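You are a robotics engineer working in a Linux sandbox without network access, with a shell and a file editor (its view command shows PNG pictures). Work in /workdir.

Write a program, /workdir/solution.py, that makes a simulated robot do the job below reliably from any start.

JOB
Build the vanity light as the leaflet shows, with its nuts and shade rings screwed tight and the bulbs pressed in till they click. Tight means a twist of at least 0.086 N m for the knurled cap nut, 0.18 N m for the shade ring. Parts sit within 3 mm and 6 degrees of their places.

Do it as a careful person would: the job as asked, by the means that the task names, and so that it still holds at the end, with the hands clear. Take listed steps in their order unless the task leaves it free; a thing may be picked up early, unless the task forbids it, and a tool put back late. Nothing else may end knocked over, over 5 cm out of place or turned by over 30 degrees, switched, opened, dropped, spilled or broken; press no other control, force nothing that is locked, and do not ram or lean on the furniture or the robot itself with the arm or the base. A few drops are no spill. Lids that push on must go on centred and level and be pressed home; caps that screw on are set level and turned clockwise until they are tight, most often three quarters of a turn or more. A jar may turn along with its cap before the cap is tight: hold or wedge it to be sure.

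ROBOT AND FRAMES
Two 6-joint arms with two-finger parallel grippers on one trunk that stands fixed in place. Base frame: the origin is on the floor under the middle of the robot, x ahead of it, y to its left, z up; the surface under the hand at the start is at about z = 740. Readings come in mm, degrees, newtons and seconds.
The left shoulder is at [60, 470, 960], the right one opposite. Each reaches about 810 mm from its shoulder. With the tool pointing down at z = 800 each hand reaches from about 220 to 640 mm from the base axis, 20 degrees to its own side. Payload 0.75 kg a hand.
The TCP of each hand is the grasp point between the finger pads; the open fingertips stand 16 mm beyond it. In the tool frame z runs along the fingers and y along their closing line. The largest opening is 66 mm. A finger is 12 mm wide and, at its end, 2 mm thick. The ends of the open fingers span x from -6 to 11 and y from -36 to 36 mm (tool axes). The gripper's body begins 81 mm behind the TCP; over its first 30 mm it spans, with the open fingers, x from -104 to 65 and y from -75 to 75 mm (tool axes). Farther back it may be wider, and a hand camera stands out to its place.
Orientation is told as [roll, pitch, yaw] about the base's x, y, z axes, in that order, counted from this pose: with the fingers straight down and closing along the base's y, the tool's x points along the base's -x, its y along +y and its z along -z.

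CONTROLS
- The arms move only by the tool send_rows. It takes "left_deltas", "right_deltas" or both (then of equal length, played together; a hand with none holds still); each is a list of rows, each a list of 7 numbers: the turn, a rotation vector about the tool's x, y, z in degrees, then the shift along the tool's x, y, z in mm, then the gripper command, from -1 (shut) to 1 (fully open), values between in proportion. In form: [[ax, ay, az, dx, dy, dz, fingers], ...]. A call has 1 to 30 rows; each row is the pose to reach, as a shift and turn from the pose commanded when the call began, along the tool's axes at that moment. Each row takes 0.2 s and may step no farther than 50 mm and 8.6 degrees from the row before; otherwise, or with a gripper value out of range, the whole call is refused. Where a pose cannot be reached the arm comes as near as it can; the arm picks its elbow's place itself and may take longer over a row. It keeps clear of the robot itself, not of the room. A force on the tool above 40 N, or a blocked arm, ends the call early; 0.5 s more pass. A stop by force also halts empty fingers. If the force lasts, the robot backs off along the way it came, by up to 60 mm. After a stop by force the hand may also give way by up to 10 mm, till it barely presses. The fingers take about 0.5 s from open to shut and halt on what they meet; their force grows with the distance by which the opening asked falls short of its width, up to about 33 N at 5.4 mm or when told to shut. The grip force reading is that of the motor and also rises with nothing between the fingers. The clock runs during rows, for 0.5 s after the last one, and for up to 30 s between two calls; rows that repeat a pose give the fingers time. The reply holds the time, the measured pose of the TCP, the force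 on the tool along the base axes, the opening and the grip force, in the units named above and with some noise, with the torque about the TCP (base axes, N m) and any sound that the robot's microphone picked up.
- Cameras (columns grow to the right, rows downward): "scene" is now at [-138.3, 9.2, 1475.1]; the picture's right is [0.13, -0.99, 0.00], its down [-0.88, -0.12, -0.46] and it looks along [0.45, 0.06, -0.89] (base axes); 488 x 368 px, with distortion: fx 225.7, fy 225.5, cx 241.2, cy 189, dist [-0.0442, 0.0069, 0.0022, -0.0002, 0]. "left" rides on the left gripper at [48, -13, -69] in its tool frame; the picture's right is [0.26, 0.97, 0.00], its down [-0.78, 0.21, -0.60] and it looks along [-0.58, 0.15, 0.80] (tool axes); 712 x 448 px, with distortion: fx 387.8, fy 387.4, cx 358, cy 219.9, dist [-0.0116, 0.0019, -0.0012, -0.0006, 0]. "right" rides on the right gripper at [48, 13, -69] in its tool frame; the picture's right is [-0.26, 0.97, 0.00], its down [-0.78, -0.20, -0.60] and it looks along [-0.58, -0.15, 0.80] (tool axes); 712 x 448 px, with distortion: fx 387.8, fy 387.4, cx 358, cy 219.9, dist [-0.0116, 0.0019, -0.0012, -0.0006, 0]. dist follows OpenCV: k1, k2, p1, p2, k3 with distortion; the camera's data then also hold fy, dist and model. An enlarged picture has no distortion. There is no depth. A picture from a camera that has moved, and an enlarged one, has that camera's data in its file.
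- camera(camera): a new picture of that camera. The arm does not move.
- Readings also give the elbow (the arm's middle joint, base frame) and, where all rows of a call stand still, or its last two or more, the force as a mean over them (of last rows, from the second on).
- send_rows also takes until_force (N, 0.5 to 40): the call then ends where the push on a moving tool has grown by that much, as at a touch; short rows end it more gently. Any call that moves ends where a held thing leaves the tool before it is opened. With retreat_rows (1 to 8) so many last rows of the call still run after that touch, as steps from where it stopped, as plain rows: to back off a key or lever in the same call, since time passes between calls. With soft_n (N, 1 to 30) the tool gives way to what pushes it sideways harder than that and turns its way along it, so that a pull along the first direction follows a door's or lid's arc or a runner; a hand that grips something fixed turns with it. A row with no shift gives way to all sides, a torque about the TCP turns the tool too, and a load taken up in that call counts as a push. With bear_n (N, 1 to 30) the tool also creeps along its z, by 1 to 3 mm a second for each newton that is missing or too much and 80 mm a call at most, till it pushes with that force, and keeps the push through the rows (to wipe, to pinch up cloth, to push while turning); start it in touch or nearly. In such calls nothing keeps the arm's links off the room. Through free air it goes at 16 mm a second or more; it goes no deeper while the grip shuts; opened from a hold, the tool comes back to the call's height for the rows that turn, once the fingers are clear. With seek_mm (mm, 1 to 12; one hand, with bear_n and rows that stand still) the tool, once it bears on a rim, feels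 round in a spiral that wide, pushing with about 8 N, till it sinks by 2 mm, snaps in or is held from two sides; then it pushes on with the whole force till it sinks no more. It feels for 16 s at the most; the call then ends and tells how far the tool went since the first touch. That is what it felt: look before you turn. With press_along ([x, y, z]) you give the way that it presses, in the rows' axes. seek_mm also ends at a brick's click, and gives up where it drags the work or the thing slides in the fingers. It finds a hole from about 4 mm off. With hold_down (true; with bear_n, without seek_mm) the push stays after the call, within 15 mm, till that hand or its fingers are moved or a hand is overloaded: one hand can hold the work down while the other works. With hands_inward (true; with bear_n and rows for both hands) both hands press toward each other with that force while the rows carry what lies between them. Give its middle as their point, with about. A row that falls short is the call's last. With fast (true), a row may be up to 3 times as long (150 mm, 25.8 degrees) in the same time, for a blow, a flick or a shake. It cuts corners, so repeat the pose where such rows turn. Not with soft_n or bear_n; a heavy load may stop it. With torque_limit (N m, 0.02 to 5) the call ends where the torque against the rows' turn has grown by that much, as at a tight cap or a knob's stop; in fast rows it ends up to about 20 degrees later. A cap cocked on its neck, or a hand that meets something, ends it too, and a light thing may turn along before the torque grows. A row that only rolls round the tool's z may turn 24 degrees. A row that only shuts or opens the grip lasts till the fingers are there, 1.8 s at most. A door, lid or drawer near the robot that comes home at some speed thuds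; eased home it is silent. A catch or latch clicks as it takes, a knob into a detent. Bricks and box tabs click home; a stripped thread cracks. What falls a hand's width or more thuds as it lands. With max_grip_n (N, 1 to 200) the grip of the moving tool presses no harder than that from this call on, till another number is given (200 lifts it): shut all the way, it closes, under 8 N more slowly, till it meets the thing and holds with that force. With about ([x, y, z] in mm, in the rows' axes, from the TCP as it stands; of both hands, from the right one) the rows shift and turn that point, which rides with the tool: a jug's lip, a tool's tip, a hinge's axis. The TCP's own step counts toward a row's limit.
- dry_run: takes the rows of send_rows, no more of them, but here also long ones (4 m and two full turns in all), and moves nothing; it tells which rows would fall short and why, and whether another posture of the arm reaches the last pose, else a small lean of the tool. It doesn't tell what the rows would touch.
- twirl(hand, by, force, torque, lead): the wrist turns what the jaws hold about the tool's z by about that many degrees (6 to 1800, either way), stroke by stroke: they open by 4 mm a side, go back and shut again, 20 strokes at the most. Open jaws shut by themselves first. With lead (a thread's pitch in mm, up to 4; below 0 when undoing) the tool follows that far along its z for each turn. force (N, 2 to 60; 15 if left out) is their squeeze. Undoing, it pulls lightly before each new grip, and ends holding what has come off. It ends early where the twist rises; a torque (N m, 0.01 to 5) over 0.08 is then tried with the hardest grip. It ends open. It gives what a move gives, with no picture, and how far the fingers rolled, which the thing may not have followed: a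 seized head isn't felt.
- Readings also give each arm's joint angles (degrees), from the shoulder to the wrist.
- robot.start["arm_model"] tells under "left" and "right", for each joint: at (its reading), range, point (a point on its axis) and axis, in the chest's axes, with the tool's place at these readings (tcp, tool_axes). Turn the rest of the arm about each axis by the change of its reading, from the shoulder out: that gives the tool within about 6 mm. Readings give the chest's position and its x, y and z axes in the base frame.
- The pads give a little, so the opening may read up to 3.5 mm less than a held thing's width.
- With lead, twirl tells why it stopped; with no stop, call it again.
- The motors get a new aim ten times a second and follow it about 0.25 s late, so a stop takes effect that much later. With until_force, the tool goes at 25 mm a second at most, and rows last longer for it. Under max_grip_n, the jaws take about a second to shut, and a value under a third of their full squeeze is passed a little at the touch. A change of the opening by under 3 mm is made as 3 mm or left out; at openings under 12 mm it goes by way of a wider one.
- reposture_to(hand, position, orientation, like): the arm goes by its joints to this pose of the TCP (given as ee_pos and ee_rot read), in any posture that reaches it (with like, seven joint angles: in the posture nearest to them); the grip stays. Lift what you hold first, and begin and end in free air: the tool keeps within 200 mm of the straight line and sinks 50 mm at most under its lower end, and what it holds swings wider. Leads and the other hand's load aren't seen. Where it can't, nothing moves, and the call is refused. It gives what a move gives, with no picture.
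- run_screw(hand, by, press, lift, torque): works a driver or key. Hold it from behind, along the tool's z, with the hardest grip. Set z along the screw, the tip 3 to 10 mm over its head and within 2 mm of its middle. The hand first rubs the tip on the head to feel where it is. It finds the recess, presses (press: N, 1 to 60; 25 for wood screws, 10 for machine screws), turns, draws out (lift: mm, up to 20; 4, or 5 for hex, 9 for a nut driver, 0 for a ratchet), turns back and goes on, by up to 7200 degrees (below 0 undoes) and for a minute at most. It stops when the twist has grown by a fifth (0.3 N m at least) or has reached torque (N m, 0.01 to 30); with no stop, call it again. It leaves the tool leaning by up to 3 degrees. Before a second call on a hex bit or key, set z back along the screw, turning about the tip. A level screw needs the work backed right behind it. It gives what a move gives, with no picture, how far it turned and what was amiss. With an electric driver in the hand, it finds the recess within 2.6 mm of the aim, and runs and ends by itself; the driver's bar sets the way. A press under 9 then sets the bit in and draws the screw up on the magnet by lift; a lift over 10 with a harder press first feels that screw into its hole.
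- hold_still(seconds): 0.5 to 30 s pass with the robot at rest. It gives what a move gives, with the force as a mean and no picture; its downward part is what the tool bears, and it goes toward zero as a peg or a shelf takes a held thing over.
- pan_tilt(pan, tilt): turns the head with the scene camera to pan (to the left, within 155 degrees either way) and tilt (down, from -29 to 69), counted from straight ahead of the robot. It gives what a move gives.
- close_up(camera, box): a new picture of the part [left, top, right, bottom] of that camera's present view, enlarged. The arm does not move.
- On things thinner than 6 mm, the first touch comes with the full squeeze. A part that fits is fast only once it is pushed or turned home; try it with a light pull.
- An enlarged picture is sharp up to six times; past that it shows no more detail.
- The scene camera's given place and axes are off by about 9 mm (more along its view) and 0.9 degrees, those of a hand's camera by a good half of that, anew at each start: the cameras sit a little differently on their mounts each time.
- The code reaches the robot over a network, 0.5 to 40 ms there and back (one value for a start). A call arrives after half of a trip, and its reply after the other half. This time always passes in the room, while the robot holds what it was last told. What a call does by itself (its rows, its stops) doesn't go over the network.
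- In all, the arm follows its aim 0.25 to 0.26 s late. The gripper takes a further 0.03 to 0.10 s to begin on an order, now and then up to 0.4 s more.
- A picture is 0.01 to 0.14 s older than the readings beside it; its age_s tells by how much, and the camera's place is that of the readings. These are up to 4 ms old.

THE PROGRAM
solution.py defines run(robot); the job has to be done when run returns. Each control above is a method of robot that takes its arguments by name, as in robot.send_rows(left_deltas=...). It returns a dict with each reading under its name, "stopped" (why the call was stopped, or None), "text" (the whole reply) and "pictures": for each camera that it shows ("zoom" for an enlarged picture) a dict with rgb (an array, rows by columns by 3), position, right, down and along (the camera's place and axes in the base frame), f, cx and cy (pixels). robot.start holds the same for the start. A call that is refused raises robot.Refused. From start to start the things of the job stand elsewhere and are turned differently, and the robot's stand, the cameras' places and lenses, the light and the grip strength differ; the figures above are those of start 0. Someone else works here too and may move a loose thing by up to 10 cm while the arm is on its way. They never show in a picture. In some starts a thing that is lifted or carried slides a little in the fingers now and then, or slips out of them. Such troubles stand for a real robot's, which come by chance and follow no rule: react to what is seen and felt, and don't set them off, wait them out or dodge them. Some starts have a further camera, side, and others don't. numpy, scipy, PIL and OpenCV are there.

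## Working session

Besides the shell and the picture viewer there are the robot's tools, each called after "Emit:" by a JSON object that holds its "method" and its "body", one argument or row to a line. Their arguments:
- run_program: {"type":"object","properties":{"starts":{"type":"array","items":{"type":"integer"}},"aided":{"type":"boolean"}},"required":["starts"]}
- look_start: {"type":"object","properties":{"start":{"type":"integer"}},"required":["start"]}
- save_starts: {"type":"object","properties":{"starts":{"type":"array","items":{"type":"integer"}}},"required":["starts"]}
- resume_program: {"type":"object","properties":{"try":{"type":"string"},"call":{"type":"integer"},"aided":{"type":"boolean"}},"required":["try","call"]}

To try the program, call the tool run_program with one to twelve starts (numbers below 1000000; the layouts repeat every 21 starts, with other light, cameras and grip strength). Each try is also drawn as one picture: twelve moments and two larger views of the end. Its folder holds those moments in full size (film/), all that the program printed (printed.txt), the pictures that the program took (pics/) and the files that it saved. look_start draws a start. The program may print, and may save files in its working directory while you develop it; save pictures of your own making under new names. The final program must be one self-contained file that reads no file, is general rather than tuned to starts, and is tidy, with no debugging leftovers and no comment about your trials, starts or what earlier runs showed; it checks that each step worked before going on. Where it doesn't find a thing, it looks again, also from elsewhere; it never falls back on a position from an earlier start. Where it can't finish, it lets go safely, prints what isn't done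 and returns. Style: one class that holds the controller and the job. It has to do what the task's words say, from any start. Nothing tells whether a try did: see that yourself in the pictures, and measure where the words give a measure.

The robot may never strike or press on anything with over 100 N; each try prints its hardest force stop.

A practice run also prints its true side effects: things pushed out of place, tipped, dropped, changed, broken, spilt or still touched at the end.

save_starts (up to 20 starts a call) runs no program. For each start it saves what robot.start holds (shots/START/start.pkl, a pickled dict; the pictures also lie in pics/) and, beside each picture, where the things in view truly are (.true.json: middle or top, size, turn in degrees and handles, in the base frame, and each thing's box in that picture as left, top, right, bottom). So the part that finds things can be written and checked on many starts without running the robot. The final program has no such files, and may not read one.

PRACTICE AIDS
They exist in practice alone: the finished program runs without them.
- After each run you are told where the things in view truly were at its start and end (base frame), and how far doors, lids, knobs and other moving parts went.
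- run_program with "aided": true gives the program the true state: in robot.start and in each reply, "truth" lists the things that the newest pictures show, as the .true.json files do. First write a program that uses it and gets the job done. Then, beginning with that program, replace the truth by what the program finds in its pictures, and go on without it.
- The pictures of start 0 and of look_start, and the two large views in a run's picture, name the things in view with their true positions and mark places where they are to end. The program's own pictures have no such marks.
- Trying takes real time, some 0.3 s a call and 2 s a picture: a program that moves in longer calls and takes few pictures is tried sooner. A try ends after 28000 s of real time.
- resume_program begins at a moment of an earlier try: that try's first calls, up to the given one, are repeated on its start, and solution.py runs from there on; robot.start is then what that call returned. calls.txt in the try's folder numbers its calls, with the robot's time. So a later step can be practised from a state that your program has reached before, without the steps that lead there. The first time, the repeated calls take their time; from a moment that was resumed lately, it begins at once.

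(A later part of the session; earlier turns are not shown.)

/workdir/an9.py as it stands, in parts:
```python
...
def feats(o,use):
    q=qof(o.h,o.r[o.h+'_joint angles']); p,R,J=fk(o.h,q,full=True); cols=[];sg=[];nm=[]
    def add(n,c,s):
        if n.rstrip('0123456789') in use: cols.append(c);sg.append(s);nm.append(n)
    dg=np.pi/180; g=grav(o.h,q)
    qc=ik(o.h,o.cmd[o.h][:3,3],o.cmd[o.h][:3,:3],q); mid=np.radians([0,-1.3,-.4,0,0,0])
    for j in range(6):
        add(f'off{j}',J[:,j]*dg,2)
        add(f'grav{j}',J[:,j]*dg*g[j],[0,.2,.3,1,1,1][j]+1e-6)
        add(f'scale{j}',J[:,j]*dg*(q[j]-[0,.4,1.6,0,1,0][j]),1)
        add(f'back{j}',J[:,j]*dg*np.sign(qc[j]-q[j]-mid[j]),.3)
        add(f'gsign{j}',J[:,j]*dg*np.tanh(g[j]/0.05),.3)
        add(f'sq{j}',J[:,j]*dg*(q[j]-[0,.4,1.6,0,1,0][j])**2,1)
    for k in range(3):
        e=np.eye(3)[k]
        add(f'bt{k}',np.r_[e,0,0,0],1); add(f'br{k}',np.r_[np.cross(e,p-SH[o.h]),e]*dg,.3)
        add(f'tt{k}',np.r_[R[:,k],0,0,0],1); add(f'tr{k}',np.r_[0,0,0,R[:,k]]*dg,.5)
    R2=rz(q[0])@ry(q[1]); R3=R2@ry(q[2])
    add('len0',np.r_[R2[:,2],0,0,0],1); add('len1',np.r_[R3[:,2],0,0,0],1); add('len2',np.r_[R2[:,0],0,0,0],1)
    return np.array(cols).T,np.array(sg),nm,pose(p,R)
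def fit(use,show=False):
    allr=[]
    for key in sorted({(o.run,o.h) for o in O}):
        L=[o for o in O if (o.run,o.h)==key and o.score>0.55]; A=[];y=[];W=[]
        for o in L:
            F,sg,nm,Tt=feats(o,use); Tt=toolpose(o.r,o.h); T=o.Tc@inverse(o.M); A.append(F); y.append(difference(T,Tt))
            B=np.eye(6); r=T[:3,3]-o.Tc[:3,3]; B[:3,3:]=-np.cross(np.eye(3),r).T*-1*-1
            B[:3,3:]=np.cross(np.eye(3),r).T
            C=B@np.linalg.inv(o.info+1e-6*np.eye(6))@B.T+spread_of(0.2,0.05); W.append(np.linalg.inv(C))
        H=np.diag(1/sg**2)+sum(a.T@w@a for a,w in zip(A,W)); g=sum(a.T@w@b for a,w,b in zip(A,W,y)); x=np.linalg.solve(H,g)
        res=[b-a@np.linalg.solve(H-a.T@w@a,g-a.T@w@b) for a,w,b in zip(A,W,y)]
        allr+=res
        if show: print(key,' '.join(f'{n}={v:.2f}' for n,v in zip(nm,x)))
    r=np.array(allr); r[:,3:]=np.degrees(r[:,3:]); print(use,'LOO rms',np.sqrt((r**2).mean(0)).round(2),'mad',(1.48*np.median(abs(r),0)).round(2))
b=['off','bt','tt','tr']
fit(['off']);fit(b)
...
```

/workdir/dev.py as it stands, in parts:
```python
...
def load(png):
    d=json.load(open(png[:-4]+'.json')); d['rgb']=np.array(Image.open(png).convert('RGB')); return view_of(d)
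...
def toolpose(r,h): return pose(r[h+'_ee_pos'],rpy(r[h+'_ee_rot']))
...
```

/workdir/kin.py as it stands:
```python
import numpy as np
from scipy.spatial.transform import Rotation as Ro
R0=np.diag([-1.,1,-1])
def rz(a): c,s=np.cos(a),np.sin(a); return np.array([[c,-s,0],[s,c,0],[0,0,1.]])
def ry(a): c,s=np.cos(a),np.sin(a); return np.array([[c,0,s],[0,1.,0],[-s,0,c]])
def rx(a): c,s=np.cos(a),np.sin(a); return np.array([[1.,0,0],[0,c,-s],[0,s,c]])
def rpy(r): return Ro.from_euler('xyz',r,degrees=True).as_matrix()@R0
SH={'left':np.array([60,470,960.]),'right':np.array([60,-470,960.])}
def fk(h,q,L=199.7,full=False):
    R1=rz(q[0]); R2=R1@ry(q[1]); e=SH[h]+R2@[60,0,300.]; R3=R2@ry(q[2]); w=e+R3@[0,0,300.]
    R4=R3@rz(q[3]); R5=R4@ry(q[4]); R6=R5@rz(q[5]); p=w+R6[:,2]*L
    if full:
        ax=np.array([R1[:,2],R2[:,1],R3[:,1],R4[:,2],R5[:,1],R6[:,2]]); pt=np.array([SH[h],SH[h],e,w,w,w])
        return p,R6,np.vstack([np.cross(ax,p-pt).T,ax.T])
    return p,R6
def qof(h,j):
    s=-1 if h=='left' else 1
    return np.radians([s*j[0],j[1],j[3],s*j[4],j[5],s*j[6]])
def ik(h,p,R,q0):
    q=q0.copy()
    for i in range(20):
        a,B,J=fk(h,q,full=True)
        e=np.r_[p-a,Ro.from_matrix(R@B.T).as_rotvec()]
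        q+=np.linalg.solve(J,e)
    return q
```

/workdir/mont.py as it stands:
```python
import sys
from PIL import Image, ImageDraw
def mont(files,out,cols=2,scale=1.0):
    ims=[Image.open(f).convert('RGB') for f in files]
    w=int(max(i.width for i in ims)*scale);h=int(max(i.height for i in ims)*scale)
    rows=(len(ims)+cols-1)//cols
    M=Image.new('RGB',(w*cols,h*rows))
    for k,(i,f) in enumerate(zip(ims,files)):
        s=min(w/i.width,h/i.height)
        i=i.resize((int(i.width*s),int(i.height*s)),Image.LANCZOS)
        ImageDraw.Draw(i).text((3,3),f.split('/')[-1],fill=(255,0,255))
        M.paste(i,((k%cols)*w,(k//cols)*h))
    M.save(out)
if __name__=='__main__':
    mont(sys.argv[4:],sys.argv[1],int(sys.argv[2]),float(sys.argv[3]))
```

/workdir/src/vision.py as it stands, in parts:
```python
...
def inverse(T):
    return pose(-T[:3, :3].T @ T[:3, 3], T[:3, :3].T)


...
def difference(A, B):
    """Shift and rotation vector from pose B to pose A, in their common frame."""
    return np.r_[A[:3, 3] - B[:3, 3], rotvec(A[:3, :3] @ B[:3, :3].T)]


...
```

```bash
cd /workdir; sed -i "s/add(f'bt{k}',np.r_\[e,0,0,0\],1)/add(f'bt{k}',np.r_[e,0,0,0],4)/" an9.py; python3 - <<'EOF'
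import re
s=open('/workdir/an9.py').read()
s=s[:s.index("b=['off'")]
s=s.replace("        if show: print(key,","        if show==2:\n            for o,r in zip(L,res):\n                q=qof(o.h,o.r[o.h+'_joint angles']); qc=ik(o.h,o.cmd[o.h][:3,3],o.cmd[o.h][:3,:3],q); print(r[:3].round(1),np.degrees(r[3:]).round(2),'db',np.degrees(qc-q).round(1),o.age,np.round(o.r[o.h+'_ee_pos']),round(o.score,2),difference(o.given@inverse(NOM[o.h]),toolpose(o.r,o.h))[:3].round(1))\n        if show: print(key,")
open('/workdir/an9.py','w').write(s)
EOF
cat > an10.py <<'EOF'
from an9 import *
import an9
b=['off','bt','tt','tr']
fit(b)
for e in ('grav','scale','back','gsign','sq','br','len'): fit(b+[e])
an9.O=[o for o in O if o.run in('006_start3','006_start18') and o.h=='left']
fit(b+['br','scale'],2)
EOF
python3 an10.py
```

```text
['off', 'bt', 'tt', 'tr'] LOO rms [0.92 1.69 1.28 0.38 0.3  0.28] mad [0.6  0.82 1.4  0.19 0.19 0.16]
['off', 'bt', 'tt', 'tr', 'grav'] LOO rms [0.93 1.67 1.33 0.37 0.3  0.28] mad [0.65 0.79 1.35 0.17 0.2  0.15]
['off', 'bt', 'tt', 'tr', 'scale'] LOO rms [0.96 1.57 1.34 0.37 0.3  0.28] mad [0.69 0.74 1.36 0.17 0.18 0.16]
['off', 'bt', 'tt', 'tr', 'back'] LOO rms [0.97 1.52 1.29 0.38 0.3  0.29] mad [0.67 0.79 1.42 0.17 0.18 0.17]
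['off', 'bt', 'tt', 'tr', 'gsign'] LOO rms [0.92 1.69 1.29 0.37 0.3  0.29] mad [0.63 0.76 1.44 0.19 0.18 0.16]
['off', 'bt', 'tt', 'tr', 'sq'] LOO rms [0.96 1.61 1.32 0.37 0.3  0.3 ] mad [0.74 0.75 1.32 0.18 0.19 0.16]
['off', 'bt', 'tt', 'tr', 'br'] LOO rms [0.91 1.68 1.19 0.38 0.31 0.29] mad [0.53 0.82 1.15 0.17 0.2  0.16]
['off', 'bt', 'tt', 'tr', 'len'] LOO rms [0.95 1.58 1.32 0.37 0.3  0.28] mad [0.66 0.77 1.41 0.19 0.18 0.15]
[-0.7  0.1  1.1] [-0.06  0.04  0.08] db [-0.   0.1  0.1  0.  -0.2 -0.1] 0.043 [370. 309. 907.] 0.77 [-0.   1.  -0.8]
[ 0.2 -0.6 -0.9] [ 0.06 -0.14  0.02] db [-0.1 -0.  -1.3 -0.2  0.5  0.5] 0.036 [421. 242. 915.] 0.66 [ 0.1  0.3 -0.4]
[-0.4 -0.8  0.1] [0.27 0.19 0.38] db [ 0.3 -0.2 -0.8 -0.1  0.2 -0.4] 0.03 [481. 393. 951.] 0.67 [-0.1  1.4 -0.5]
[-0.3 -0.2  1. ] [-0.09  0.18 -0.1 ] db [-0.5 -2.2  0.5 -0.4 -1.1 -0.5] 0.024 [419. 274. 881.] 0.67 [-0.6  0.7 -0.5]
[-0.1  0.   0.9] [-0.    0.2  -0.08] db [-0.2 -0.9  0.2 -0.3 -0.7  0.1] 0.039 [419. 272. 877.] 0.65 [-0.   1.1 -0.8]
[ 0.3 -0.2  0.4] [-0.04 -0.03  0.01] db [ 0.4 -1.6  0.3 -0.3 -0.5  0.8] 0.033 [365. 389. 906.] 0.78 [-0.1  1.1 -0.3]
[-0.3 -0.5 -1.3] [-0.31 -0.29 -0.12] db [-0.1 -0.2 -1.2 -0.3  0.3  0.4] 0.04 [470.  14. 889.] 0.72 [-0.3 -0.1 -0.2]
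[ 0.3 -0.1 -1.3] [-0.03 -0.14 -0.06] db [ 0.1 -2.5  0.6 -0.4 -0.5 -0.4] 0.034 [323. 148. 923.] 0.8 [-0.5  1.  -0.3]
[-0.8  0.4  0.5] [ 0.04 -0.04 -0.05] db [-0.3  0.1 -1.6  0.4  0.3  0.2] 0.038 [290. -32. 888.] 0.81 [-0.1 -0.2 -0.5]
[-0.6  0.3  0.4] [-0.09 -0.02 -0.02] db [-0.2 -0.2  0.   0.2 -0.6  0.1] 0.02 [292. -36. 881.] 0.81 [-0.2  0.2 -0.3]
[ 0.5  0.6 -0.3] [-0.09  0.05 -0.17] db [ 0.2 -2.5  0.3 -0.2 -0.3 -0.4] 0.047 [357.  70. 934.] 0.77 [ 0.   1.  -0.3]
[-0.  -0.5  0.1] [0.1  0.03 0.03] db [ 0.2 -2.5  0.3  0.5  0.1 -0.4] 0.051 [425. 235. 899.] 0.67 [-0.2  1.8 -0.2]
[ 0.3 -0.8 -0.4] [ 0.18 -0.05  0.02] db [ 0.4 -2.3 -0.3 -0.8 -0.1  0.6] 0.043 [441. 260. 903.] 0.69 [ 0.   0.9 -0.5]
[ 0.2  0.2 -0.3] [-0.02 -0.03 -0.08] db [ 0.1 -0.2 -0.9 -0.4  0.2  0.2] 0.037 [313.  80. 928.] 0.79 [-0.3  0.7 -0.3]
[ 0.3  0.1 -0.6] [-0.05 -0.08 -0.03] db [ 0.1 -0.1  0.3 -0.2 -0.4  0.2] 0.029 [315.  76. 924.] 0.8 [-0.2  0.7 -0.3]
[ 0.3 -0.5  0.6] [0.17 0.2  0.12] db [ 0.2 -0.  -1.2  0.5  0.4 -0. ] 0.021 [421. 119. 951.] 0.73 [-0.   0.5 -0.1]
[ 0.3  0.6 -0.4] [-0.1  -0.01 -0.1 ] db [ 0.  -2.4  0.1 -0.7 -0.4  0.4] 0.025 [330.  72. 925.] 0.77 [-0.1  0.8 -0.3]
[ 0.9 -0.5  0.3] [ 0.08 -0.03  0.24] db [ 0.3  0.3 -2.3 -0.1  0.8  0.1] 0.028 [497.  17. 883.] 0.73 [ 0.7  0.4 -0.3]
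[-0.3  0.3 -1.3] [-0.05 -0.16 -0.11] db [ 0.2 -2.4  0.4 -0.3  0.3 -0. ] 0.022 [357. 207. 937.] 0.72 [-1.   1.2 -0.4]
[ 0.3  0.2 -1.7] [-0.09 -0.14 -0.07] db [ 0.1 -1.5  0.  -0.2 -0.3 -0. ] 0.047 [354. 209. 930.] 0.72 [-0.2  1.  -0.9]
[0.3 0.2 0. ] [0.02 0.07 0.06] db [-0.1 -0.2 -0.6  0.2 -0.9 -0.1] 0.05 [421. 157. 895.] 0.7 [ 0.3  0.5 -0.5]
[-0.5  1.3  1.6] [-0.28  0.02 -0.26] db [ 0.3 -1.7 -0.  -0.2  0.3 -0.1] 0.046 [398. 374. 934.] 0.82 [-0.5  1.7 -0.2]
[-0.7 -0.2  0.5] [-0.03 -0.12  0.16] db [-0.2 -0.3 -0.9  0.4  0.3  0.2] 0.032 [312. -19. 880.] 0.77 [-0.2  0.1 -0.1]
[ 0.1  0.3 -0.7] [-0.17 -0.04 -0.09] db [ 0.3 -2.7  0.2 -0.7 -0.5  0.6] 0.027 [424.  66. 900.] 0.71 [-0.2  0.3 -0.2]
[-0.   0.3 -0.6] [-0.16  0.01 -0.02] db [ 0.2 -1.8  0.2 -0.4 -0.3  0.3] 0.042 [424.  66. 897.] 0.69 [-0.7  0.2 -0.2]
[-0.   0.2 -0.6] [-0.12 -0.07 -0.05] db [ 0.1 -1.8  0.2 -0.1 -0.4 -0. ] 0.034 [424.  66. 897.] 0.72 [-0.6  0.3 -0.2]
('006_start18', 'left') off0=-0.41 scale0=0.09 off1=0.05 scale1=0.13 off2=-0.21 scale2=0.22 off3=1.59 scale3=0.15 off4=0.51 scale4=0.27 off5=0.70 scale5=0.19 bt0=3.94 br0=0.12 tt0=1.87 tr0=-0.41 bt1=-1.82 br1=0.37 tt1=-0.12 tr1=-0.62 bt2=0.53 br2=-0.01 tt2=-1.13 tr2=0.04
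[-0.6  0.1  0.4] [ 0.05 -0.05 -0.06] db [-0.1 -0.6  0.6  0.1 -0.6  0.1] 0.023 [304.  57. 943.] 0.81 [ 0.9 -0.9 -0.5]
[ 0.3 -0.5 -0.7] [ 0.09  0.07 -0.11] db [ 0.4 -2.7  0.7 -0.4 -0.6  0.4] 0.032 [398. 212. 924.] 0.77 [ 0.8 -0.5  0.1]
[ 0.1 -0.1  0.4] [-0.04 -0.13 -0.06] db [-0.3 -0.3 -1.4  0.2  0.4 -1. ] 0.019 [469.  88. 875.] 0.71 [ 0.9 -1.  -0.1]
[-0.3 -0.5 -2.6] [-0.37 -0.31  0.19] db [ 0.3 -2.4 -0.4 -0.1 -0.   0.6] 0.049 [520. 214. 896.] 0.71 [ 0.7 -1.3 -0.2]
[-0.3 -0.1 -2.4] [-0.25 -0.36  0.07] db [ 0.2 -1.7 -0.1 -0.3 -0.5  0.1] 0.034 [521. 214. 893.] 0.72 [ 1.  -1.3 -0.3]
[-0.   0.9  0.7] [-0.12  0.14 -0.29] db [-0.3 -0.2 -1.5  0.2  0.3 -0.9] 0.041 [382.  -2. 923.] 0.77 [ 0.7 -1.2 -0.3]
[-0.1  0.1  1.4] [-0.12  0.18  0.09] db [ 0.2 -1.9  0.1 -0.2  0.3 -0.4] 0.019 [362. 282. 928.] 0.85 [ 0.7 -0.3 -0.2]
[0.5 0.2 0.1] [-0.2   0.18 -0.01] db [ 0.5 -0.5 -0.3 -0.7 -0.3  0.8] 0.04 [463. 318. 911.] 0.7 [ 0.9 -1.  -0.2]
[-0.1  0.4  0.9] [-0.1   0.1  -0.01] db [-0.6 -2.1  0.4  0.3  0.3 -0.9] 0.027 [333. 287. 932.] 0.89 [ 0.3 -0.5 -0.6]
[-0.1  0.   1.5] [-0.07  0.07  0.03] db [-0.2 -1.   0.1  0.2 -0.4 -0.4] 0.045 [329. 287. 924.] 0.89 [ 0.5 -0.8 -0.3]
[ 0.2 -0.6  2.5] [0.07 0.65 0.28] db [ 0.4 -0.2 -1.1 -0.1  0.6  0.6] 0.032 [491. 304. 881.] 0.67 [ 1.1 -0.9 -0.3]
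[0.1 0.3 0.1] [-0.03  0.    0.05] db [-0.2 -1.8  0.3  0.5 -0.  -0.2] 0.041 [338. 337. 886.] 0.8 [ 0.7 -0.9 -0.1]
[ 1.2 -0.5  2.2] [0.27 0.93 0.23] db [ 0.3 -0.1 -1.1 -0.3  0.2  0.2] 0.028 [540. 269. 894.] 0.78 [ 1.1 -0.8 -0.2]
[ 0.7 -0.3 -0.7] [0.14 0.02 0.01] db [-0.3 -2.1 -0.7  0.   0.2 -0.6] 0.024 [465. 121. 906.] 0.65 [ 0.8 -1.   0.1]
[ 0.8 -0.1 -0.7] [ 0.02 -0.05  0.01] db [-0.2 -1.5  0.2  0.  -0.1 -0.4] 0.019 [468. 118. 905.] 0.65 [ 0.8 -0.7 -0.7]
[-0.2  0.3  0.4] [-0.05 -0.1   0.05] db [-0.3 -0.4 -0.8  0.3  0.1  0.2] 0.038 [491. 132. 878.] 0.7 [ 1.  -0.9 -0.3]
[ 0.3 -0.  -1. ] [-0.06 -0.2   0.  ] db [-0.5 -2.5  0.  -0.1  0.5 -0. ] 0.048 [390. 123. 933.] 0.76 [ 0.9 -1.2 -0.1]
[0.2 0.9 0.4] [-0.16  0.2  -0.34] db [-0.2 -0.3 -1.3  0.3 -0.2 -0.5] 0.034 [410.  -2. 915.] 0.75 [ 1.1 -0.7  0.1]
[-0.7  0.5  1.4] [-0.18  0.08 -0.21] db [ 0.3 -1.8 -0.4 -0.3  0.3 -0.5] 0.022 [538. 328. 923.] 0.78 [ 0.6 -0.6 -0.2]
[-0.9  0.5  1.4] [-0.13  0.1  -0.18] db [ 0.2 -1.   0.5 -0.1 -0.5 -0. ] 0.017 [540. 328. 922.] 0.78 [ 0.3 -0.8 -0.2]
[ 0.2 -0.  -1. ] [-0.06 -0.22  0.13] db [-0.5  0.1 -1.6  0.3  0.6  0. ] 0.049 [410. 111. 897.] 0.72 [ 1.  -1.   0.1]
[-0.  -0.6 -0.3] [-0.03  0.04 -0.07] db [-0.3 -2.1  0.2 -0.2 -0.2  0.4] 0.025 [327. 183. 902.] 0.78 [ 0.4 -0.8 -0.1]
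[-0.8 -0.3  1.6] [-0.07  0.17 -0.17] db [ 0.2  0.2 -1.1  0.2  0.6 -0.5] 0.045 [422. 372. 890.] 0.84 [ 0.9 -0.6 -0.3]
[ 0.7  0.4 -0.9] [ 0.03 -0.02 -0.1 ] db [ 0.  -1.6  0.1 -0.4  0.1  0.6] 0.034 [328. 297. 947.] 0.78 [ 0.9 -1.7 -0.2]
[ 0.8  0.5 -0.6] [-0.04  0.02 -0.19] db [ 0.1 -0.6  0.3 -0.4 -0.5  0.6] 0.019 [327. 296. 941.] 0.78 [ 1.1 -1.2 -0. ]
[ 0.4  0.6 -0.6] [-0.06 -0.02 -0.13] db [ 0.1 -0.6 -0.  -0.1 -0.1 -0.1] 0.048 [326. 296. 939.] 0.79 [ 1.  -1.3 -0.1]
('006_start3', 'left') off0=0.19 scale0=0.09 off1=-0.54 scale1=0.22 off2=0.37 scale2=0.04 off3=-0.53 scale3=0.01 off4=1.55 scale4=0.14 off5=-2.35 scale5=-0.04 bt0=9.03 br0=0.28 tt0=1.04 tr0=-0.25 bt1=-1.61 br1=0.41 tt1=0.39 tr1=-0.48 bt2=-0.84 br2=0.00 tt2=-1.13 tr2=-0.15
['off', 'bt', 'tt', 'tr', 'br', 'scale'] LOO rms [0.47 0.45 1.06 0.14 0.21 0.14] mad [0.44 0.48 0.98 0.12 0.12 0.12]
```

```bash
cd /workdir
cat runs/005_start3/solution.py | head -60; cat an1.py; python3 an1.py 2>&1 | head -70
```

```text
import numpy as np, time, os, pickle
def run(robot):
    print(os.getcwd())
    log=[]
    def call(n,**k):
        t=time.time(); r=getattr(robot,n)(**k); 
        print(n,round(time.time()-t,2),r.get('time_s'),r.get('left_ee_pos'),r.get('left_ee_rot'),r.get('left_force'),r['stopped'])
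        log.append((n,k,{a:b for a,b in r.items() if a!='pictures'},{c:{a:b for a,b in p.items()} for c,p in r['pictures'].items()}))
        return r
    call('pan_tilt',pan=10,tilt=50)
    for h,sg in (('left',1),('right',-1)):
        call('reposture_to',hand=h,position=[230,sg*520,1100],orientation=[0,0,0])
    p=call('camera',camera='scene')['pictures']['scene']
    def proj(p,X):
        d=np.array(X)-p['position']; z=d@p['along']
        return np.array([p['cx']+p['f']*(d@p['right'])/z,p['cy']+p['f']*(d@p['down'])/z])
    bar=[t for t in robot.start['truth'] if 'gasket' in t['name']]
    g=np.mean([t['centre'] for t in bar],0); bx,by=g[0]-123,g[1]-125
    for X in ([bx,by+130,780],[bx,by,780],[bx,by-130,780]):
        u=proj(p,X)
        call('close_up',camera='scene',box=[u[0]-40,u[1]-30,u[0]+40,u[1]+30])
    call('reposture_to',hand='left',position=[bx,by+65,900],orientation=[0,0,0])
    call('camera',camera='left')
    for d in ([2,0,0],[2,0,0],[2,0,0],[2,0,0],[-2,0,0],[-2,0,0],[-2,0,0],[-2,0,0],[0,2,0],[0,2,0],[0,2,0],[0,-2,0],[0,-2,0],[0,-2,0],[0,0,2],[0,0,2],[0,0,2],[0,0,-2],[0,0,-2],[0,0,-2]):
        print(d,end=' ');call('send_rows',left_deltas=[[0,0,0]+d+[1]])
    for i in range(3): call('hold_still',seconds=2)
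    call('hold_still',seconds=20)
    for (dx,dy,z,rot) in ((0,65,960,[0,0,0]),(0,65,900,[0,0,60]),(0,65,900,[0,0,-60]),(0,65,900,[0,0,-120]),(0,130,900,[0,0,0]),(0,0,900,[0,0,0]),(0,65,900,[0,25,0]),(-60,65,900,[0,-20,0]),(0,65,900,[20,0,0]),(0,65,900,[-20,0,0])):
        try:
            call('reposture_to',hand='left',position=[bx+dx,by+dy,z],orientation=rot)
            call('camera',camera='left')
        except robot.Refused as e: print(e)
    for gcmd in (0.5,0,-0.5,-1):
        call('send_rows',left_deltas=[[0,0,0,0,0,0,gcmd]])
        call('camera',camera='left')
    print(call('dry_run',left_deltas=[[0,0,0,-400,0,0,1]])['text'])
    pickle.dump(log,open('log.pkl','wb'))
import pickle,sys
from kin import *
np.set_printoptions(precision=2,suppress=True,linewidth=200)
for run in sys.argv[1:]:
  log=pickle.load(open(run+'/log.pkl','rb'))
  h='left';cmd=None;A=[];B=[]
  for n,k,r,p in log:
    if 'time_s' not in r: continue
    q0=qof(h,r[h+'_joint angles']); pos=np.array(r[h+'_ee_pos']);R=rpy(r[h+'_ee_rot'])
    a,Bm=fk(h,q0); q=ik(h,pos,R,q0)
    if n=='reposture_to' and k['hand']==h: cmd=(np.array(k['position'],float),rpy(k['orientation']))
    if n=='send_rows':
        d=np.array(k['left_deltas'][-1],float); cmd=(cmd[0]+cmd[1]@d[3:6],cmd[1]@Ro.from_rotvec(d[:3],degrees=True).as_matrix())
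    if cmd is None: continue
    qc=ik(h,cmd[0],cmd[1],q); J=fk(h,q,full=True)[2].copy(); J[:3]/=1000
    tau=J.T@np.r_[r[h+'_force'],r[h+'_ft_torque']]
    A.append(np.degrees(qc-q));B.append(tau)
    if run==sys.argv[1]: print(n[:6],r['time_s'],'fkerr',np.round(a-pos,1),'q',np.degrees(q),'cmd-q',np.degrees(qc-q),'tau',tau)
  A=np.array(A);B=np.array(B)
  print([np.polyfit(A[:,i],B[:,i],1).round(2) for i in range(6)])
```

```bash
cd /workdir; python3 an1.py runs/005_start3 runs/005_start0 runs/005_start11 | cut -c1-200
```

```text
repost 3.4 fkerr [0.3 0.5 0.3] q [ 15.96 -32.93 112.74   0.03 101.01  15.97] cmd-q [ 0.43 -0.92  0.13 -0.03 -0.03  0.42] tau [-0.3   0.1  -1.55 -0.3  -0.6   0.01]
repost 5.2 fkerr [0.3 0.3 0.2] q [ 16.22 -33.13 112.93   0.03 101.03  16.12] cmd-q [ 0.17 -0.72 -0.05 -0.03 -0.05  0.27] tau [-0.18  0.02 -1.83 -0.24 -0.79 -0.03]
repost 7.5 fkerr [ 0.  -0.4 -0.1] q [-34.65  40.47  60.51   0.17  80.36 -34.68] cmd-q [-0.08 -0.21 -1.08 -0.17 -0.04 -0.05] tau [ 0.34  1.13  3.19  0.13  2.46 -0.01]
send_r 8.2 fkerr [ 0.6  0.1 -0.6] q [-34.75  40.48  60.48   0.24  79.93 -34.79] cmd-q [-0.1  -0.63 -0.32 -0.24  0.06 -0.06] tau [-0.02 -1.02 -0.88 -0.01 -0.15  0.02]
send_r 8.9 fkerr [ 0.4 -0.2 -0.2] q [-34.92  40.53  61.18   0.23  79.55 -34.95] cmd-q [-0.06 -1.08 -0.29 -0.23  0.12 -0.02] tau [ 0.05 -1.54 -2.28  0.03 -1.15  0.01]
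send_r 9.7 fkerr [ 0.3 -0.5 -0.3] q [-34.96  40.57  61.78   0.16  79.35 -34.98] cmd-q [-0.14 -1.51 -0.19 -0.16  0.   -0.12] tau [-0.13 -0.95 -2.22  0.01 -1.41  0.06]
send_r 10.4 fkerr [ 0.6  0.2 -0.4] q [-35.13  40.54  62.4    0.15  79.11 -35.15] cmd-q [-0.09 -1.88 -0.11 -0.15 -0.07 -0.08] tau [ 0.05 -1.23 -3.03  0.03 -1.97  0.  ]
send_r 11.1 fkerr [ 0.3  0.3 -0.8] q [-35.13  40.52  62.47   0.15  79.07 -35.14] cmd-q [ 0.03 -1.46 -0.88 -0.15  0.28  0.05] tau [ 0.08  0.59 -0.43  0.03 -0.63 -0.02]
send_r 11.8 fkerr [0.6 0.2 0.3] q [-35.15  40.56  62.04   0.18  79.24 -35.17] cmd-q [ 0.17 -1.11 -1.15 -0.18  0.42  0.19] tau [-0.2   1.88  2.77 -0.11  1.41 -0.02]
send_r 12.6 fkerr [ 0.8 -0.2  0.3] q [-35.13  40.41  61.81   0.19  79.26 -35.15] cmd-q [ 0.27 -0.56 -1.65 -0.19  0.73  0.3 ] tau [-0.03  1.72  3.    0.02  1.71  0.01]
send_r 13.3 fkerr [0.5 0.  0.1] q [-35.05  40.51  60.59   0.23  79.79 -35.09] cmd-q [ 0.32 -0.25 -1.16 -0.23  0.52  0.36] tau [-0.14  1.66  3.59 -0.09  2.3  -0.01]
send_r 14.0 fkerr [ 0.4 -0.1  0.2] q [-34.82  40.51  60.6    0.23  79.78 -34.96] cmd-q [ 0.27 -0.54 -0.66 -0.23  0.31  0.41] tau [-0.24 -0.03  0.94 -0.09  0.86 -0.02]
send_r 14.7 fkerr [ 0.5  0.2 -0.3] q [-34.65  40.63  60.67   0.2   79.82 -34.78] cmd-q [ 0.27 -0.93 -0.23 -0.2   0.04  0.4 ] tau [-0.04 -1.38 -1.99 -0.02 -0.99 -0.01]
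send_r 15.4 fkerr [ 0.2  0.3 -0.6] q [-34.43  40.62  61.03   0.18  79.68 -34.56] cmd-q [ 0.24 -1.2  -0.1  -0.18 -0.04  0.36] tau [ 0.15 -1.27 -1.92  0.04 -0.97 -0.02]
send_r 16.2 fkerr [ 0.  -0.1 -0.6] q [-34.39  40.61  61.06   0.18  79.67 -34.51] cmd-q [ 0.01 -0.91 -0.62 -0.18  0.2   0.14] tau [-0.07  0.23  0.76 -0.04  0.59  0.01]
send_r 16.9 fkerr [ 0.5  0.2 -0. ] q [-34.45  40.55  60.87   0.21  79.69 -34.59] cmd-q [-0.1  -0.57 -0.93 -0.21  0.39  0.03] tau [0.19 1.66 3.31 0.05 2.05 0.02]
send_r 17.6 fkerr [ 0.1 -0.6 -0.8] q [-34.64  40.49  60.42   0.15  79.92 -34.76] cmd-q [-0.09 -0.24 -0.99 -0.15  0.39  0.03] tau [0.26 1.41 3.56 0.1  2.4  0.03]
send_r 18.3 fkerr [ 0.3 -0.6 -0.2] q [-34.67  40.51  60.41   0.21  79.83 -34.71] cmd-q [-0.06 -0.17 -0.75 -0.21  0.16 -0.02] tau [ 0.24 -0.07  0.73  0.09  0.82 -0.01]
send_r 19.1 fkerr [ 0.3 -0.3 -0. ] q [-34.69  40.72  60.25   0.19  79.65 -34.72] cmd-q [-0.04 -0.29 -0.36 -0.19  0.03 -0.01] tau [ 0.08 -1.1  -0.32  0.08  0.4   0.  ]
send_r 19.8 fkerr [-0.1 -0.2 -0.5] q [-34.7   40.91  60.17   0.24  79.45 -34.74] cmd-q [-0.03 -0.39 -0.06 -0.24 -0.09  0.01] tau [ 0.29 -1.3  -0.84  0.14  0.01  0.03]
send_r 20.5 fkerr [ 0.4 -0.4 -0.4] q [-34.68  40.86  60.37   0.19  79.38 -34.72] cmd-q [-0.05 -0.43 -0.48 -0.19  0.3  -0.01] tau [-0.35 -0.99 -0.82 -0.11 -0.28 -0.  ]
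send_r 21.2 fkerr [ 0.3 -0.3 -0.3] q [-34.7   40.85  60.42   0.21  79.49 -34.73] cmd-q [-0.03 -0.5  -0.76 -0.21  0.51  0.  ] tau [0.16 0.02 1.14 0.1  0.9  0.04]
send_r 22.0 fkerr [ 0.2 -0.5 -0.2] q [-34.68  40.87  60.39   0.24  79.63 -34.72] cmd-q [-0.05 -0.62 -0.96 -0.24  0.69 -0.01] tau [0.31 0.08 0.75 0.13 0.51 0.01]
hold_s 24.5 fkerr [ 0.1 -0.2 -0.1] q [-34.68  40.92  60.32   0.18  79.73 -34.71] cmd-q [-0.05 -0.67 -0.89 -0.18  0.59 -0.02] tau [0.36 0.04 0.55 0.15 0.35 0.03]
hold_s 27.0 fkerr [ 0.3 -0.1  0. ] q [-34.7   40.9   60.38   0.18  79.69 -34.73] cmd-q [-0.03 -0.65 -0.95 -0.18  0.62  0.  ] tau [0.11 0.2  0.46 0.04 0.23 0.04]
hold_s 29.5 fkerr [ 0.6 -0.   0.1] q [-34.73  40.86  60.48   0.18  79.64 -34.76] cmd-q [ 0.   -0.6  -1.05 -0.18  0.68  0.03] tau [ 0.61 -0.78 -0.05  0.25  0.28  0.04]
hold_s 50.0 fkerr [ 0.2 -0.4 -0.4] q [-34.78  40.99  60.29   0.2   79.83 -34.81] cmd-q [ 0.05 -0.74 -0.86 -0.2   0.49  0.08] tau [-0.3   0.21  0.41 -0.04  0.24  0.02]
repost 51.0 fkerr [ 0.2 -0.2 -0.9] q [-34.81  40.77  51.44   0.23  90.26 -34.78] cmd-q [ 0.08 -1.78 -1.26 -0.23  0.56  0.05] tau [ 0.02  1.99  1.93 -0.01  0.7   0.01]
repost 52.5 fkerr [-0.  -0.7  0.1] q [-34.75  41.01  59.77  -0.07  80.12 -94.24] cmd-q [ 0.02 -0.76 -0.34  0.07  0.2  -0.49] tau [-0.36 -1.44 -1.99 -0.14 -0.98  0.02]
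repost 54.8 fkerr [-0.1 -0.6 -0.7] q [-34.73  41.02  59.8   -0.02  80.08  25.07] cmd-q [-0.   -0.76 -0.37  0.02  0.24  0.2 ] tau [-0.15 -1.86 -2.04 -0.12 -0.81 -0.04]
repost 56.3 fkerr [ 0.2 -0.7 -0.4] q [-34.75  41.05  59.8    0.    80.25  85.05] cmd-q [ 0.02 -0.79 -0.37 -0.    0.06  0.22] tau [ 0.25 -0.02  1.28  0.12  1.11 -0.  ]
repost 58.5 fkerr [ 0.2 -0.2 -0.3] q [-28.7   35.35  72.73   0.01  74.65 -28.18] cmd-q [ 0.09 -2.73  0.25 -0.01 -0.24 -0.43] tau [ 0.13 -0.07 -2.78  0.09 -2.23  0.01]
repost 59.9 fkerr [ 0.1 -0.7 -0.1] q [-39.85  53.23  36.82  -0.1   91.17 -39.65] cmd-q [-0.21 -0.56 -0.55  0.1  -0.11 -0.41] tau [0.   2.39 3.97 0.03 3.25 0.02]
repost 61.8 fkerr [ 0.3  0.  -0.2] q [-44.31  24.04  93.77  17.64  51.67 -53.83] cmd-q [-0.07 -2.59  0.39  0.23 -0.46 -0.19] tau [-0.2   0.12 -2.76  0.24 -1.75  0.  ]
repost 63.7 fkerr [ 0.4 -0.   0.1] q [-40.46  53.87  37.88  15.48 101.96 -38.74] cmd-q [ 0.15 -0.29 -1.05  0.01  0.42  0.06] tau [ 0.64  1.9   3.5  -0.14  2.89 -0.01]
repost 65.2 fkerr [ 0.4  0.1 -0.7] q [-28.53  35.74  74.36 -18.91  64.41 -21.3 ] cmd-q [ 0.25 -2.71  0.3  -0.68 -0.51  0.41] tau [ 0.27 -0.64 -3.22 -0.26 -2.16  0.03]
send_r 66.1 fkerr [ 0.4 -0.2 -0.2] q [-28.38  35.68  74.57 -19.36  64.13 -21.02] cmd-q [ 0.11 -2.66  0.09 -0.24 -0.23  0.13] tau [ 1.03 -0.08 -2.48  0.09 -1.95  0.02]
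send_r 67.1 fkerr [ 0.3 -0.1 -0.6] q [-28.32  35.63  74.68 -19.48  64.09 -20.79] cmd-q [ 0.04 -2.61 -0.02 -0.11 -0.19 -0.09] tau [ 0.67 -0.18 -2.88 -0.11 -2.06  0.01]
send_r 68.0 fkerr [ 0.7 -0.4  0.4] q [-28.33  35.61  74.73 -19.55  63.91 -20.83] cmd-q [ 0.05 -2.58 -0.07 -0.05 -0.01 -0.06] tau [ 0.67 -0.43 -3.07 -0.15 -2.12  0.01]
send_r 69.0 fkerr [ 0.4 -0.2 -0.2] q [-28.33  35.55  74.8  -19.41  63.87 -20.76] cmd-q [ 0.05 -2.53 -0.14 -0.18  0.03 -0.13] tau [ 0.87  0.11 -2.29 -0.07 -1.91 -0.04]
[array([-0.3 ,  0.14]), array([0.21, 0.25]), array([-3.85, -2.12]), array([0.09, 0.01]), array([ 2.75, -0.46]), array([-0.03,  0.01])]
[array([-0.52,  0.06]), array([-0.28, -0.13]), array([-4.32, -1.27]), array([0.06, 0.  ]), array([1.44, 0.08]), array([-0.04,  0.01])]
[array([-0.42,  0.13]), array([-0.32, -0.11]), array([-4.04, -0.64]), array([0.07, 0.01]), array([0.97, 0.2 ]), array([-0.04, -0.  ])]
```

```bash
cd /workdir; ls runs/006_start0/pics/*.png | tail -8; rm -f m1.png; python3 mont.py m1.png 2 1 $(ls runs/006_start0/pics/*left.png | tail -4); python3 - <<'EOF'
import json,glob,numpy as np
for s in range(20):
    import pickle
    T={}
    for f in glob.glob(f'/workdir/shots/{s}/pics/*.true.json')+glob.glob(f'/workdir/shots/{s}/*.true.json'):
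        d=json.load(open(f)); d=d if isinstance(d,list) else d.get('things',d)
        for t in d: T[(t['name'],tuple(t['centre']))]=t
    T=list(T.values())
    g=np.mean([t['centre'] for t in T if 'gasket' in t['name']],0); b=g[:2]-[128,125]
    L=np.array([60,470]);R=np.array([60,-470])
    dd=[(int(np.linalg.norm(b+[0,y]-L)),int(np.linalg.norm(b+[0,y]-R))) for y in (-140,-70,0)]
    print(s,b,dd,'tilts',[(t['name'].split()[-1],t['tilt']) for t in T if t['tilt']>0 and 'bulb' not in t['name']],'bulbs',[(int(np.linalg.norm(t['centre'][:2]-L)),t['tilt']) for t in T if 'bulb' in t['name']])
EOF
```

```text
runs/006_start0/pics/057_left.png
runs/006_start0/pics/058_zoom.png
runs/006_start0/pics/060_left.png
runs/006_start0/pics/061_zoom.png
runs/006_start0/pics/064_left.png
runs/006_start0/pics/065_zoom.png
runs/006_start0/pics/068_left.png
runs/006_start0/pics/069_zoom.png
0 [445. 150.] [(599, 615), (548, 671), (500, 729)] tilts [('cup', 16), ('nut', 87)] bulbs [(525, 76), (416, 76)]
1 [445. 150.] [(599, 615), (548, 671), (500, 729)] tilts [('cup', 19)] bulbs [(445, 76), (574, 76)]
2 [445. 200.] [(562, 655), (513, 712), (470, 772)] tilts [] bulbs [(405, 76), (585, 76)]
3 [495. 100.] [(670, 611), (618, 662), (571, 717)] tilts [] bulbs [(414, 76), (580, 75)]
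4 [445. 150.] [(599, 615), (548, 671), (500, 729)] tilts [('nut', 87)] bulbs [(403, 76), (548, 76)]
5 [445.  50.] [(679, 540), (623, 592), (569, 647)] tilts [] bulbs [(300, 76)]
6 [495. 200.] [(597, 685), (552, 741), (511, 798)] tilts [('cup', 16), ('shade', 4)] bulbs [(624, 71), (523, 76)]
7 [445.  50.] [(679, 540), (623, 592), (569, 647)] tilts [('ring', 14)] bulbs [(212, 92), (639, 76)]
8 [445. 150.] [(599, 615), (548, 671), (500, 729)] tilts [] bulbs [(509, 76), (634, 76)]
9 [495. 200.] [(597, 685), (552, 741), (511, 798)] tilts [('cup', 19)] bulbs [(641, 91), (343, 64)]
10 [445. 250.] [(527, 696), (482, 755), (443, 816)] tilts [('shade', 8), ('shade', 15), ('ring', 19)] bulbs [(213, 90), (644, 76)]
11 [445. 350.] [(464, 781), (429, 843), (403, 905)] tilts [('cup', 16), ('shade', 10)] bulbs [(538, 90), (406, 75)]
12 [445. 150.] [(599, 615), (548, 671), (500, 729)] tilts [('cup', 23)] bulbs [(402, 76), (663, 76)]
13 [445. 250.] [(527, 696), (482, 755), (443, 816)] tilts [('cup', 19), ('ring', 16)] bulbs [(363, 87), (571, 76)]
14 [445. 250.] [(527, 696), (482, 755), (443, 816)] tilts [('shade', 8)] bulbs [(370, 93), (495, 76)]
15 [445. 250.] [(527, 696), (482, 755), (443, 816)] tilts [] bulbs [(496, 76), (345, 91)]
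16 [445.  50.] [(679, 540), (623, 592), (569, 647)] tilts [] bulbs [(298, 76), (365, 76)]
17 [445. 200.] [(562, 655), (513, 712), (470, 772)] tilts [] bulbs [(261, 96), (429, 76)]
18 [445. 150.] [(599, 615), (548, 671), (500, 729)] tilts [] bulbs [(601, 76), (491, 76)]
19 [445. 200.] [(562, 655), (513, 712), (470, 772)] tilts [('cup', 18), ('shade', 8), ('ring', 19)] bulbs [(440, 76), (535, 76)]
```

View /workdir/m1.png

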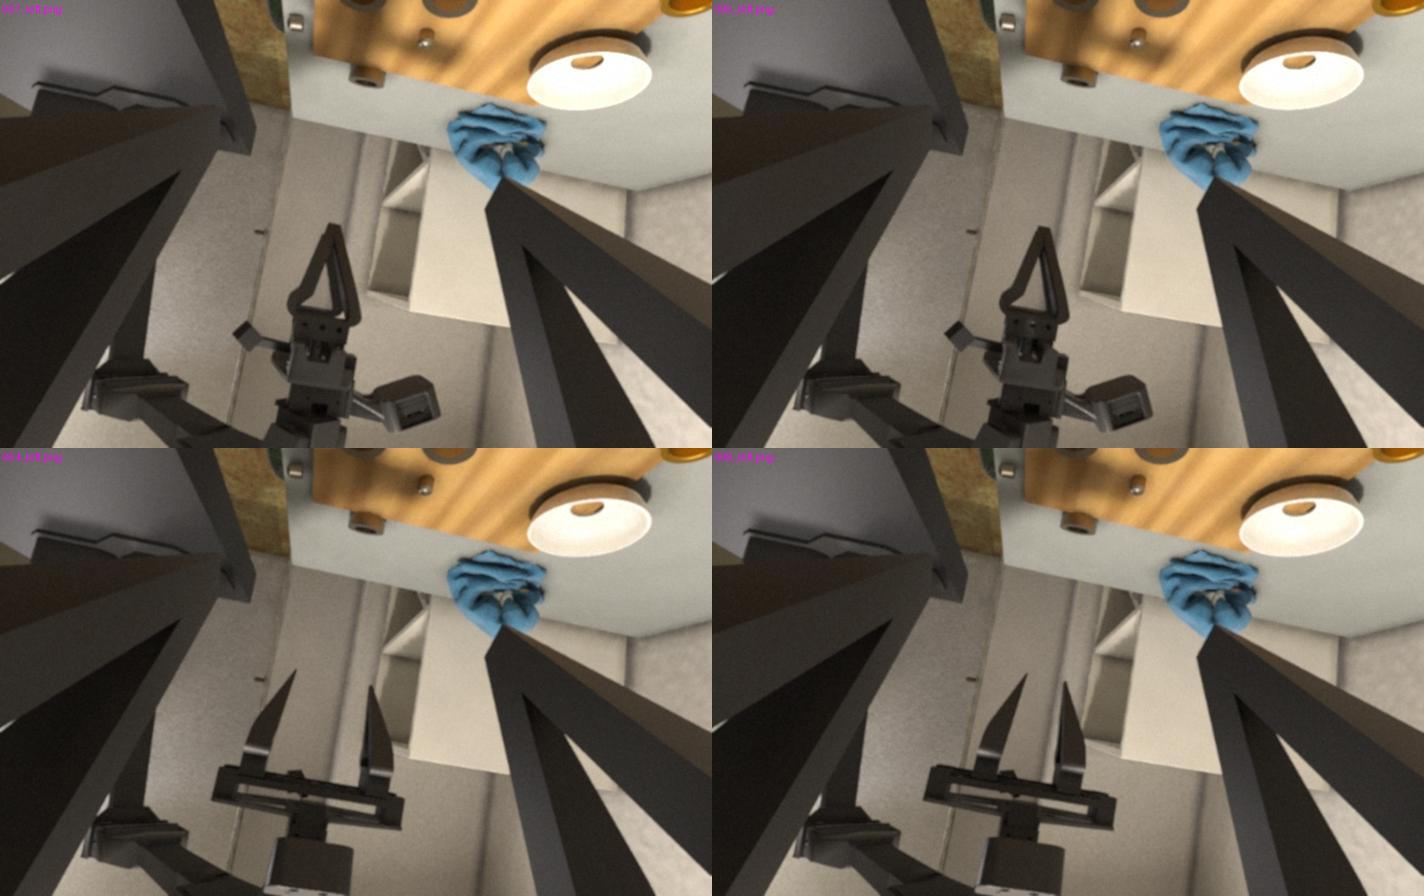

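```bash
cd /workdir
python3 - <<'EOF'
import pickle,numpy as np
for s in range(20):
    d=pickle.load(open(f'/workdir/shots/{s}/start.pkl','rb'))
    if s==0:
        print(d.keys()); print(d['arm_model']['left']); print({k:v for k,v in d['pictures']['left'].items() if k!='rgb'})
    m=d['arm_model']
    def js(h): 
        j=m[h]['joints'] if 'joints' in m[h] else m[h]
        return j
    print(s,d['chest position'],[np.round(js(h)[1]['point']) for h in('left','right')],d['left_ee_pos'],d['right_ee_pos'],d['left_finger_gap'])
EOF
```

```text
dict_keys(['stopped', 'text', 'time_s', 'left_ee_pos', 'left_ee_rot', 'left_force', 'left_ft_torque', 'left_finger_gap', 'left_grasp_force', 'left_joint angles', 'left_elbow', 'right_ee_pos', 'right_ee_rot', 'right_force', 'right_ft_torque', 'right_finger_gap', 'right_grasp_force', 'right_joint angles', 'right_elbow', 'chest position', 'chest axes', 'head pan, tilt', 'pictures', 'arm_model'])
{'at': [42.15, 13.77, 0.0, 81.56, 0.03, 85.31, 42.02], 'range': [[-175.0, 175.0], [-104.0, 70.0], [0.0, 0.0], [2.0, 178.0], [-175.0, 175.0], [-105.0, 126.0], [-175.0, 175.0]], 'point': [[60.0, 470.0, -48.0], [60.0, 470.0, 0.0], [60.0, 470.0, 0.0], [155.8, 383.3, 277.2], [303.4, 249.6, 258.6], [377.2, 182.8, 249.3], [376.3, 183.6, 144.6]], 'axis': [[0.0, 0.0, -1.0], [0.6711, 0.7414, 0.0], [0.0, 0.0, 0.0], [0.6711, 0.7414, 0.0], [-0.7382, 0.6682, 0.0929], [0.6711, 0.7414, -0.0005], [0.0086, -0.0071, 0.9999]], 'slides': [False, False, False, False, False, False, False], 'tcp': [375.6, 184.2, 49.6], 'tool_axes': [[-1.0, 0.0015, 0.0078], [0.0015, 1.0, 0.0071], [-0.0078, 0.0071, -0.9999]]}
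{'position': array([ 328.2,  170. , 1078.8]), 'right': array([-0.2532,  0.9673,  0.009 ]), 'down': array([0.7807, 0.1989, 0.5925]), 'along': array([ 0.5714,  0.157 , -0.8055]), 'f': 387.8, 'cx': 358.0, 'cy': 219.9, 'fy': 387.4, 'dist': array([-0.0116,  0.0019, -0.0012, -0.0006,  0.    ]), 'model': 'radial', 'age_s': 0.033}Traceback (most recent call last):
  File "<stdin>", line 10, in <module>
KeyError: 1
```

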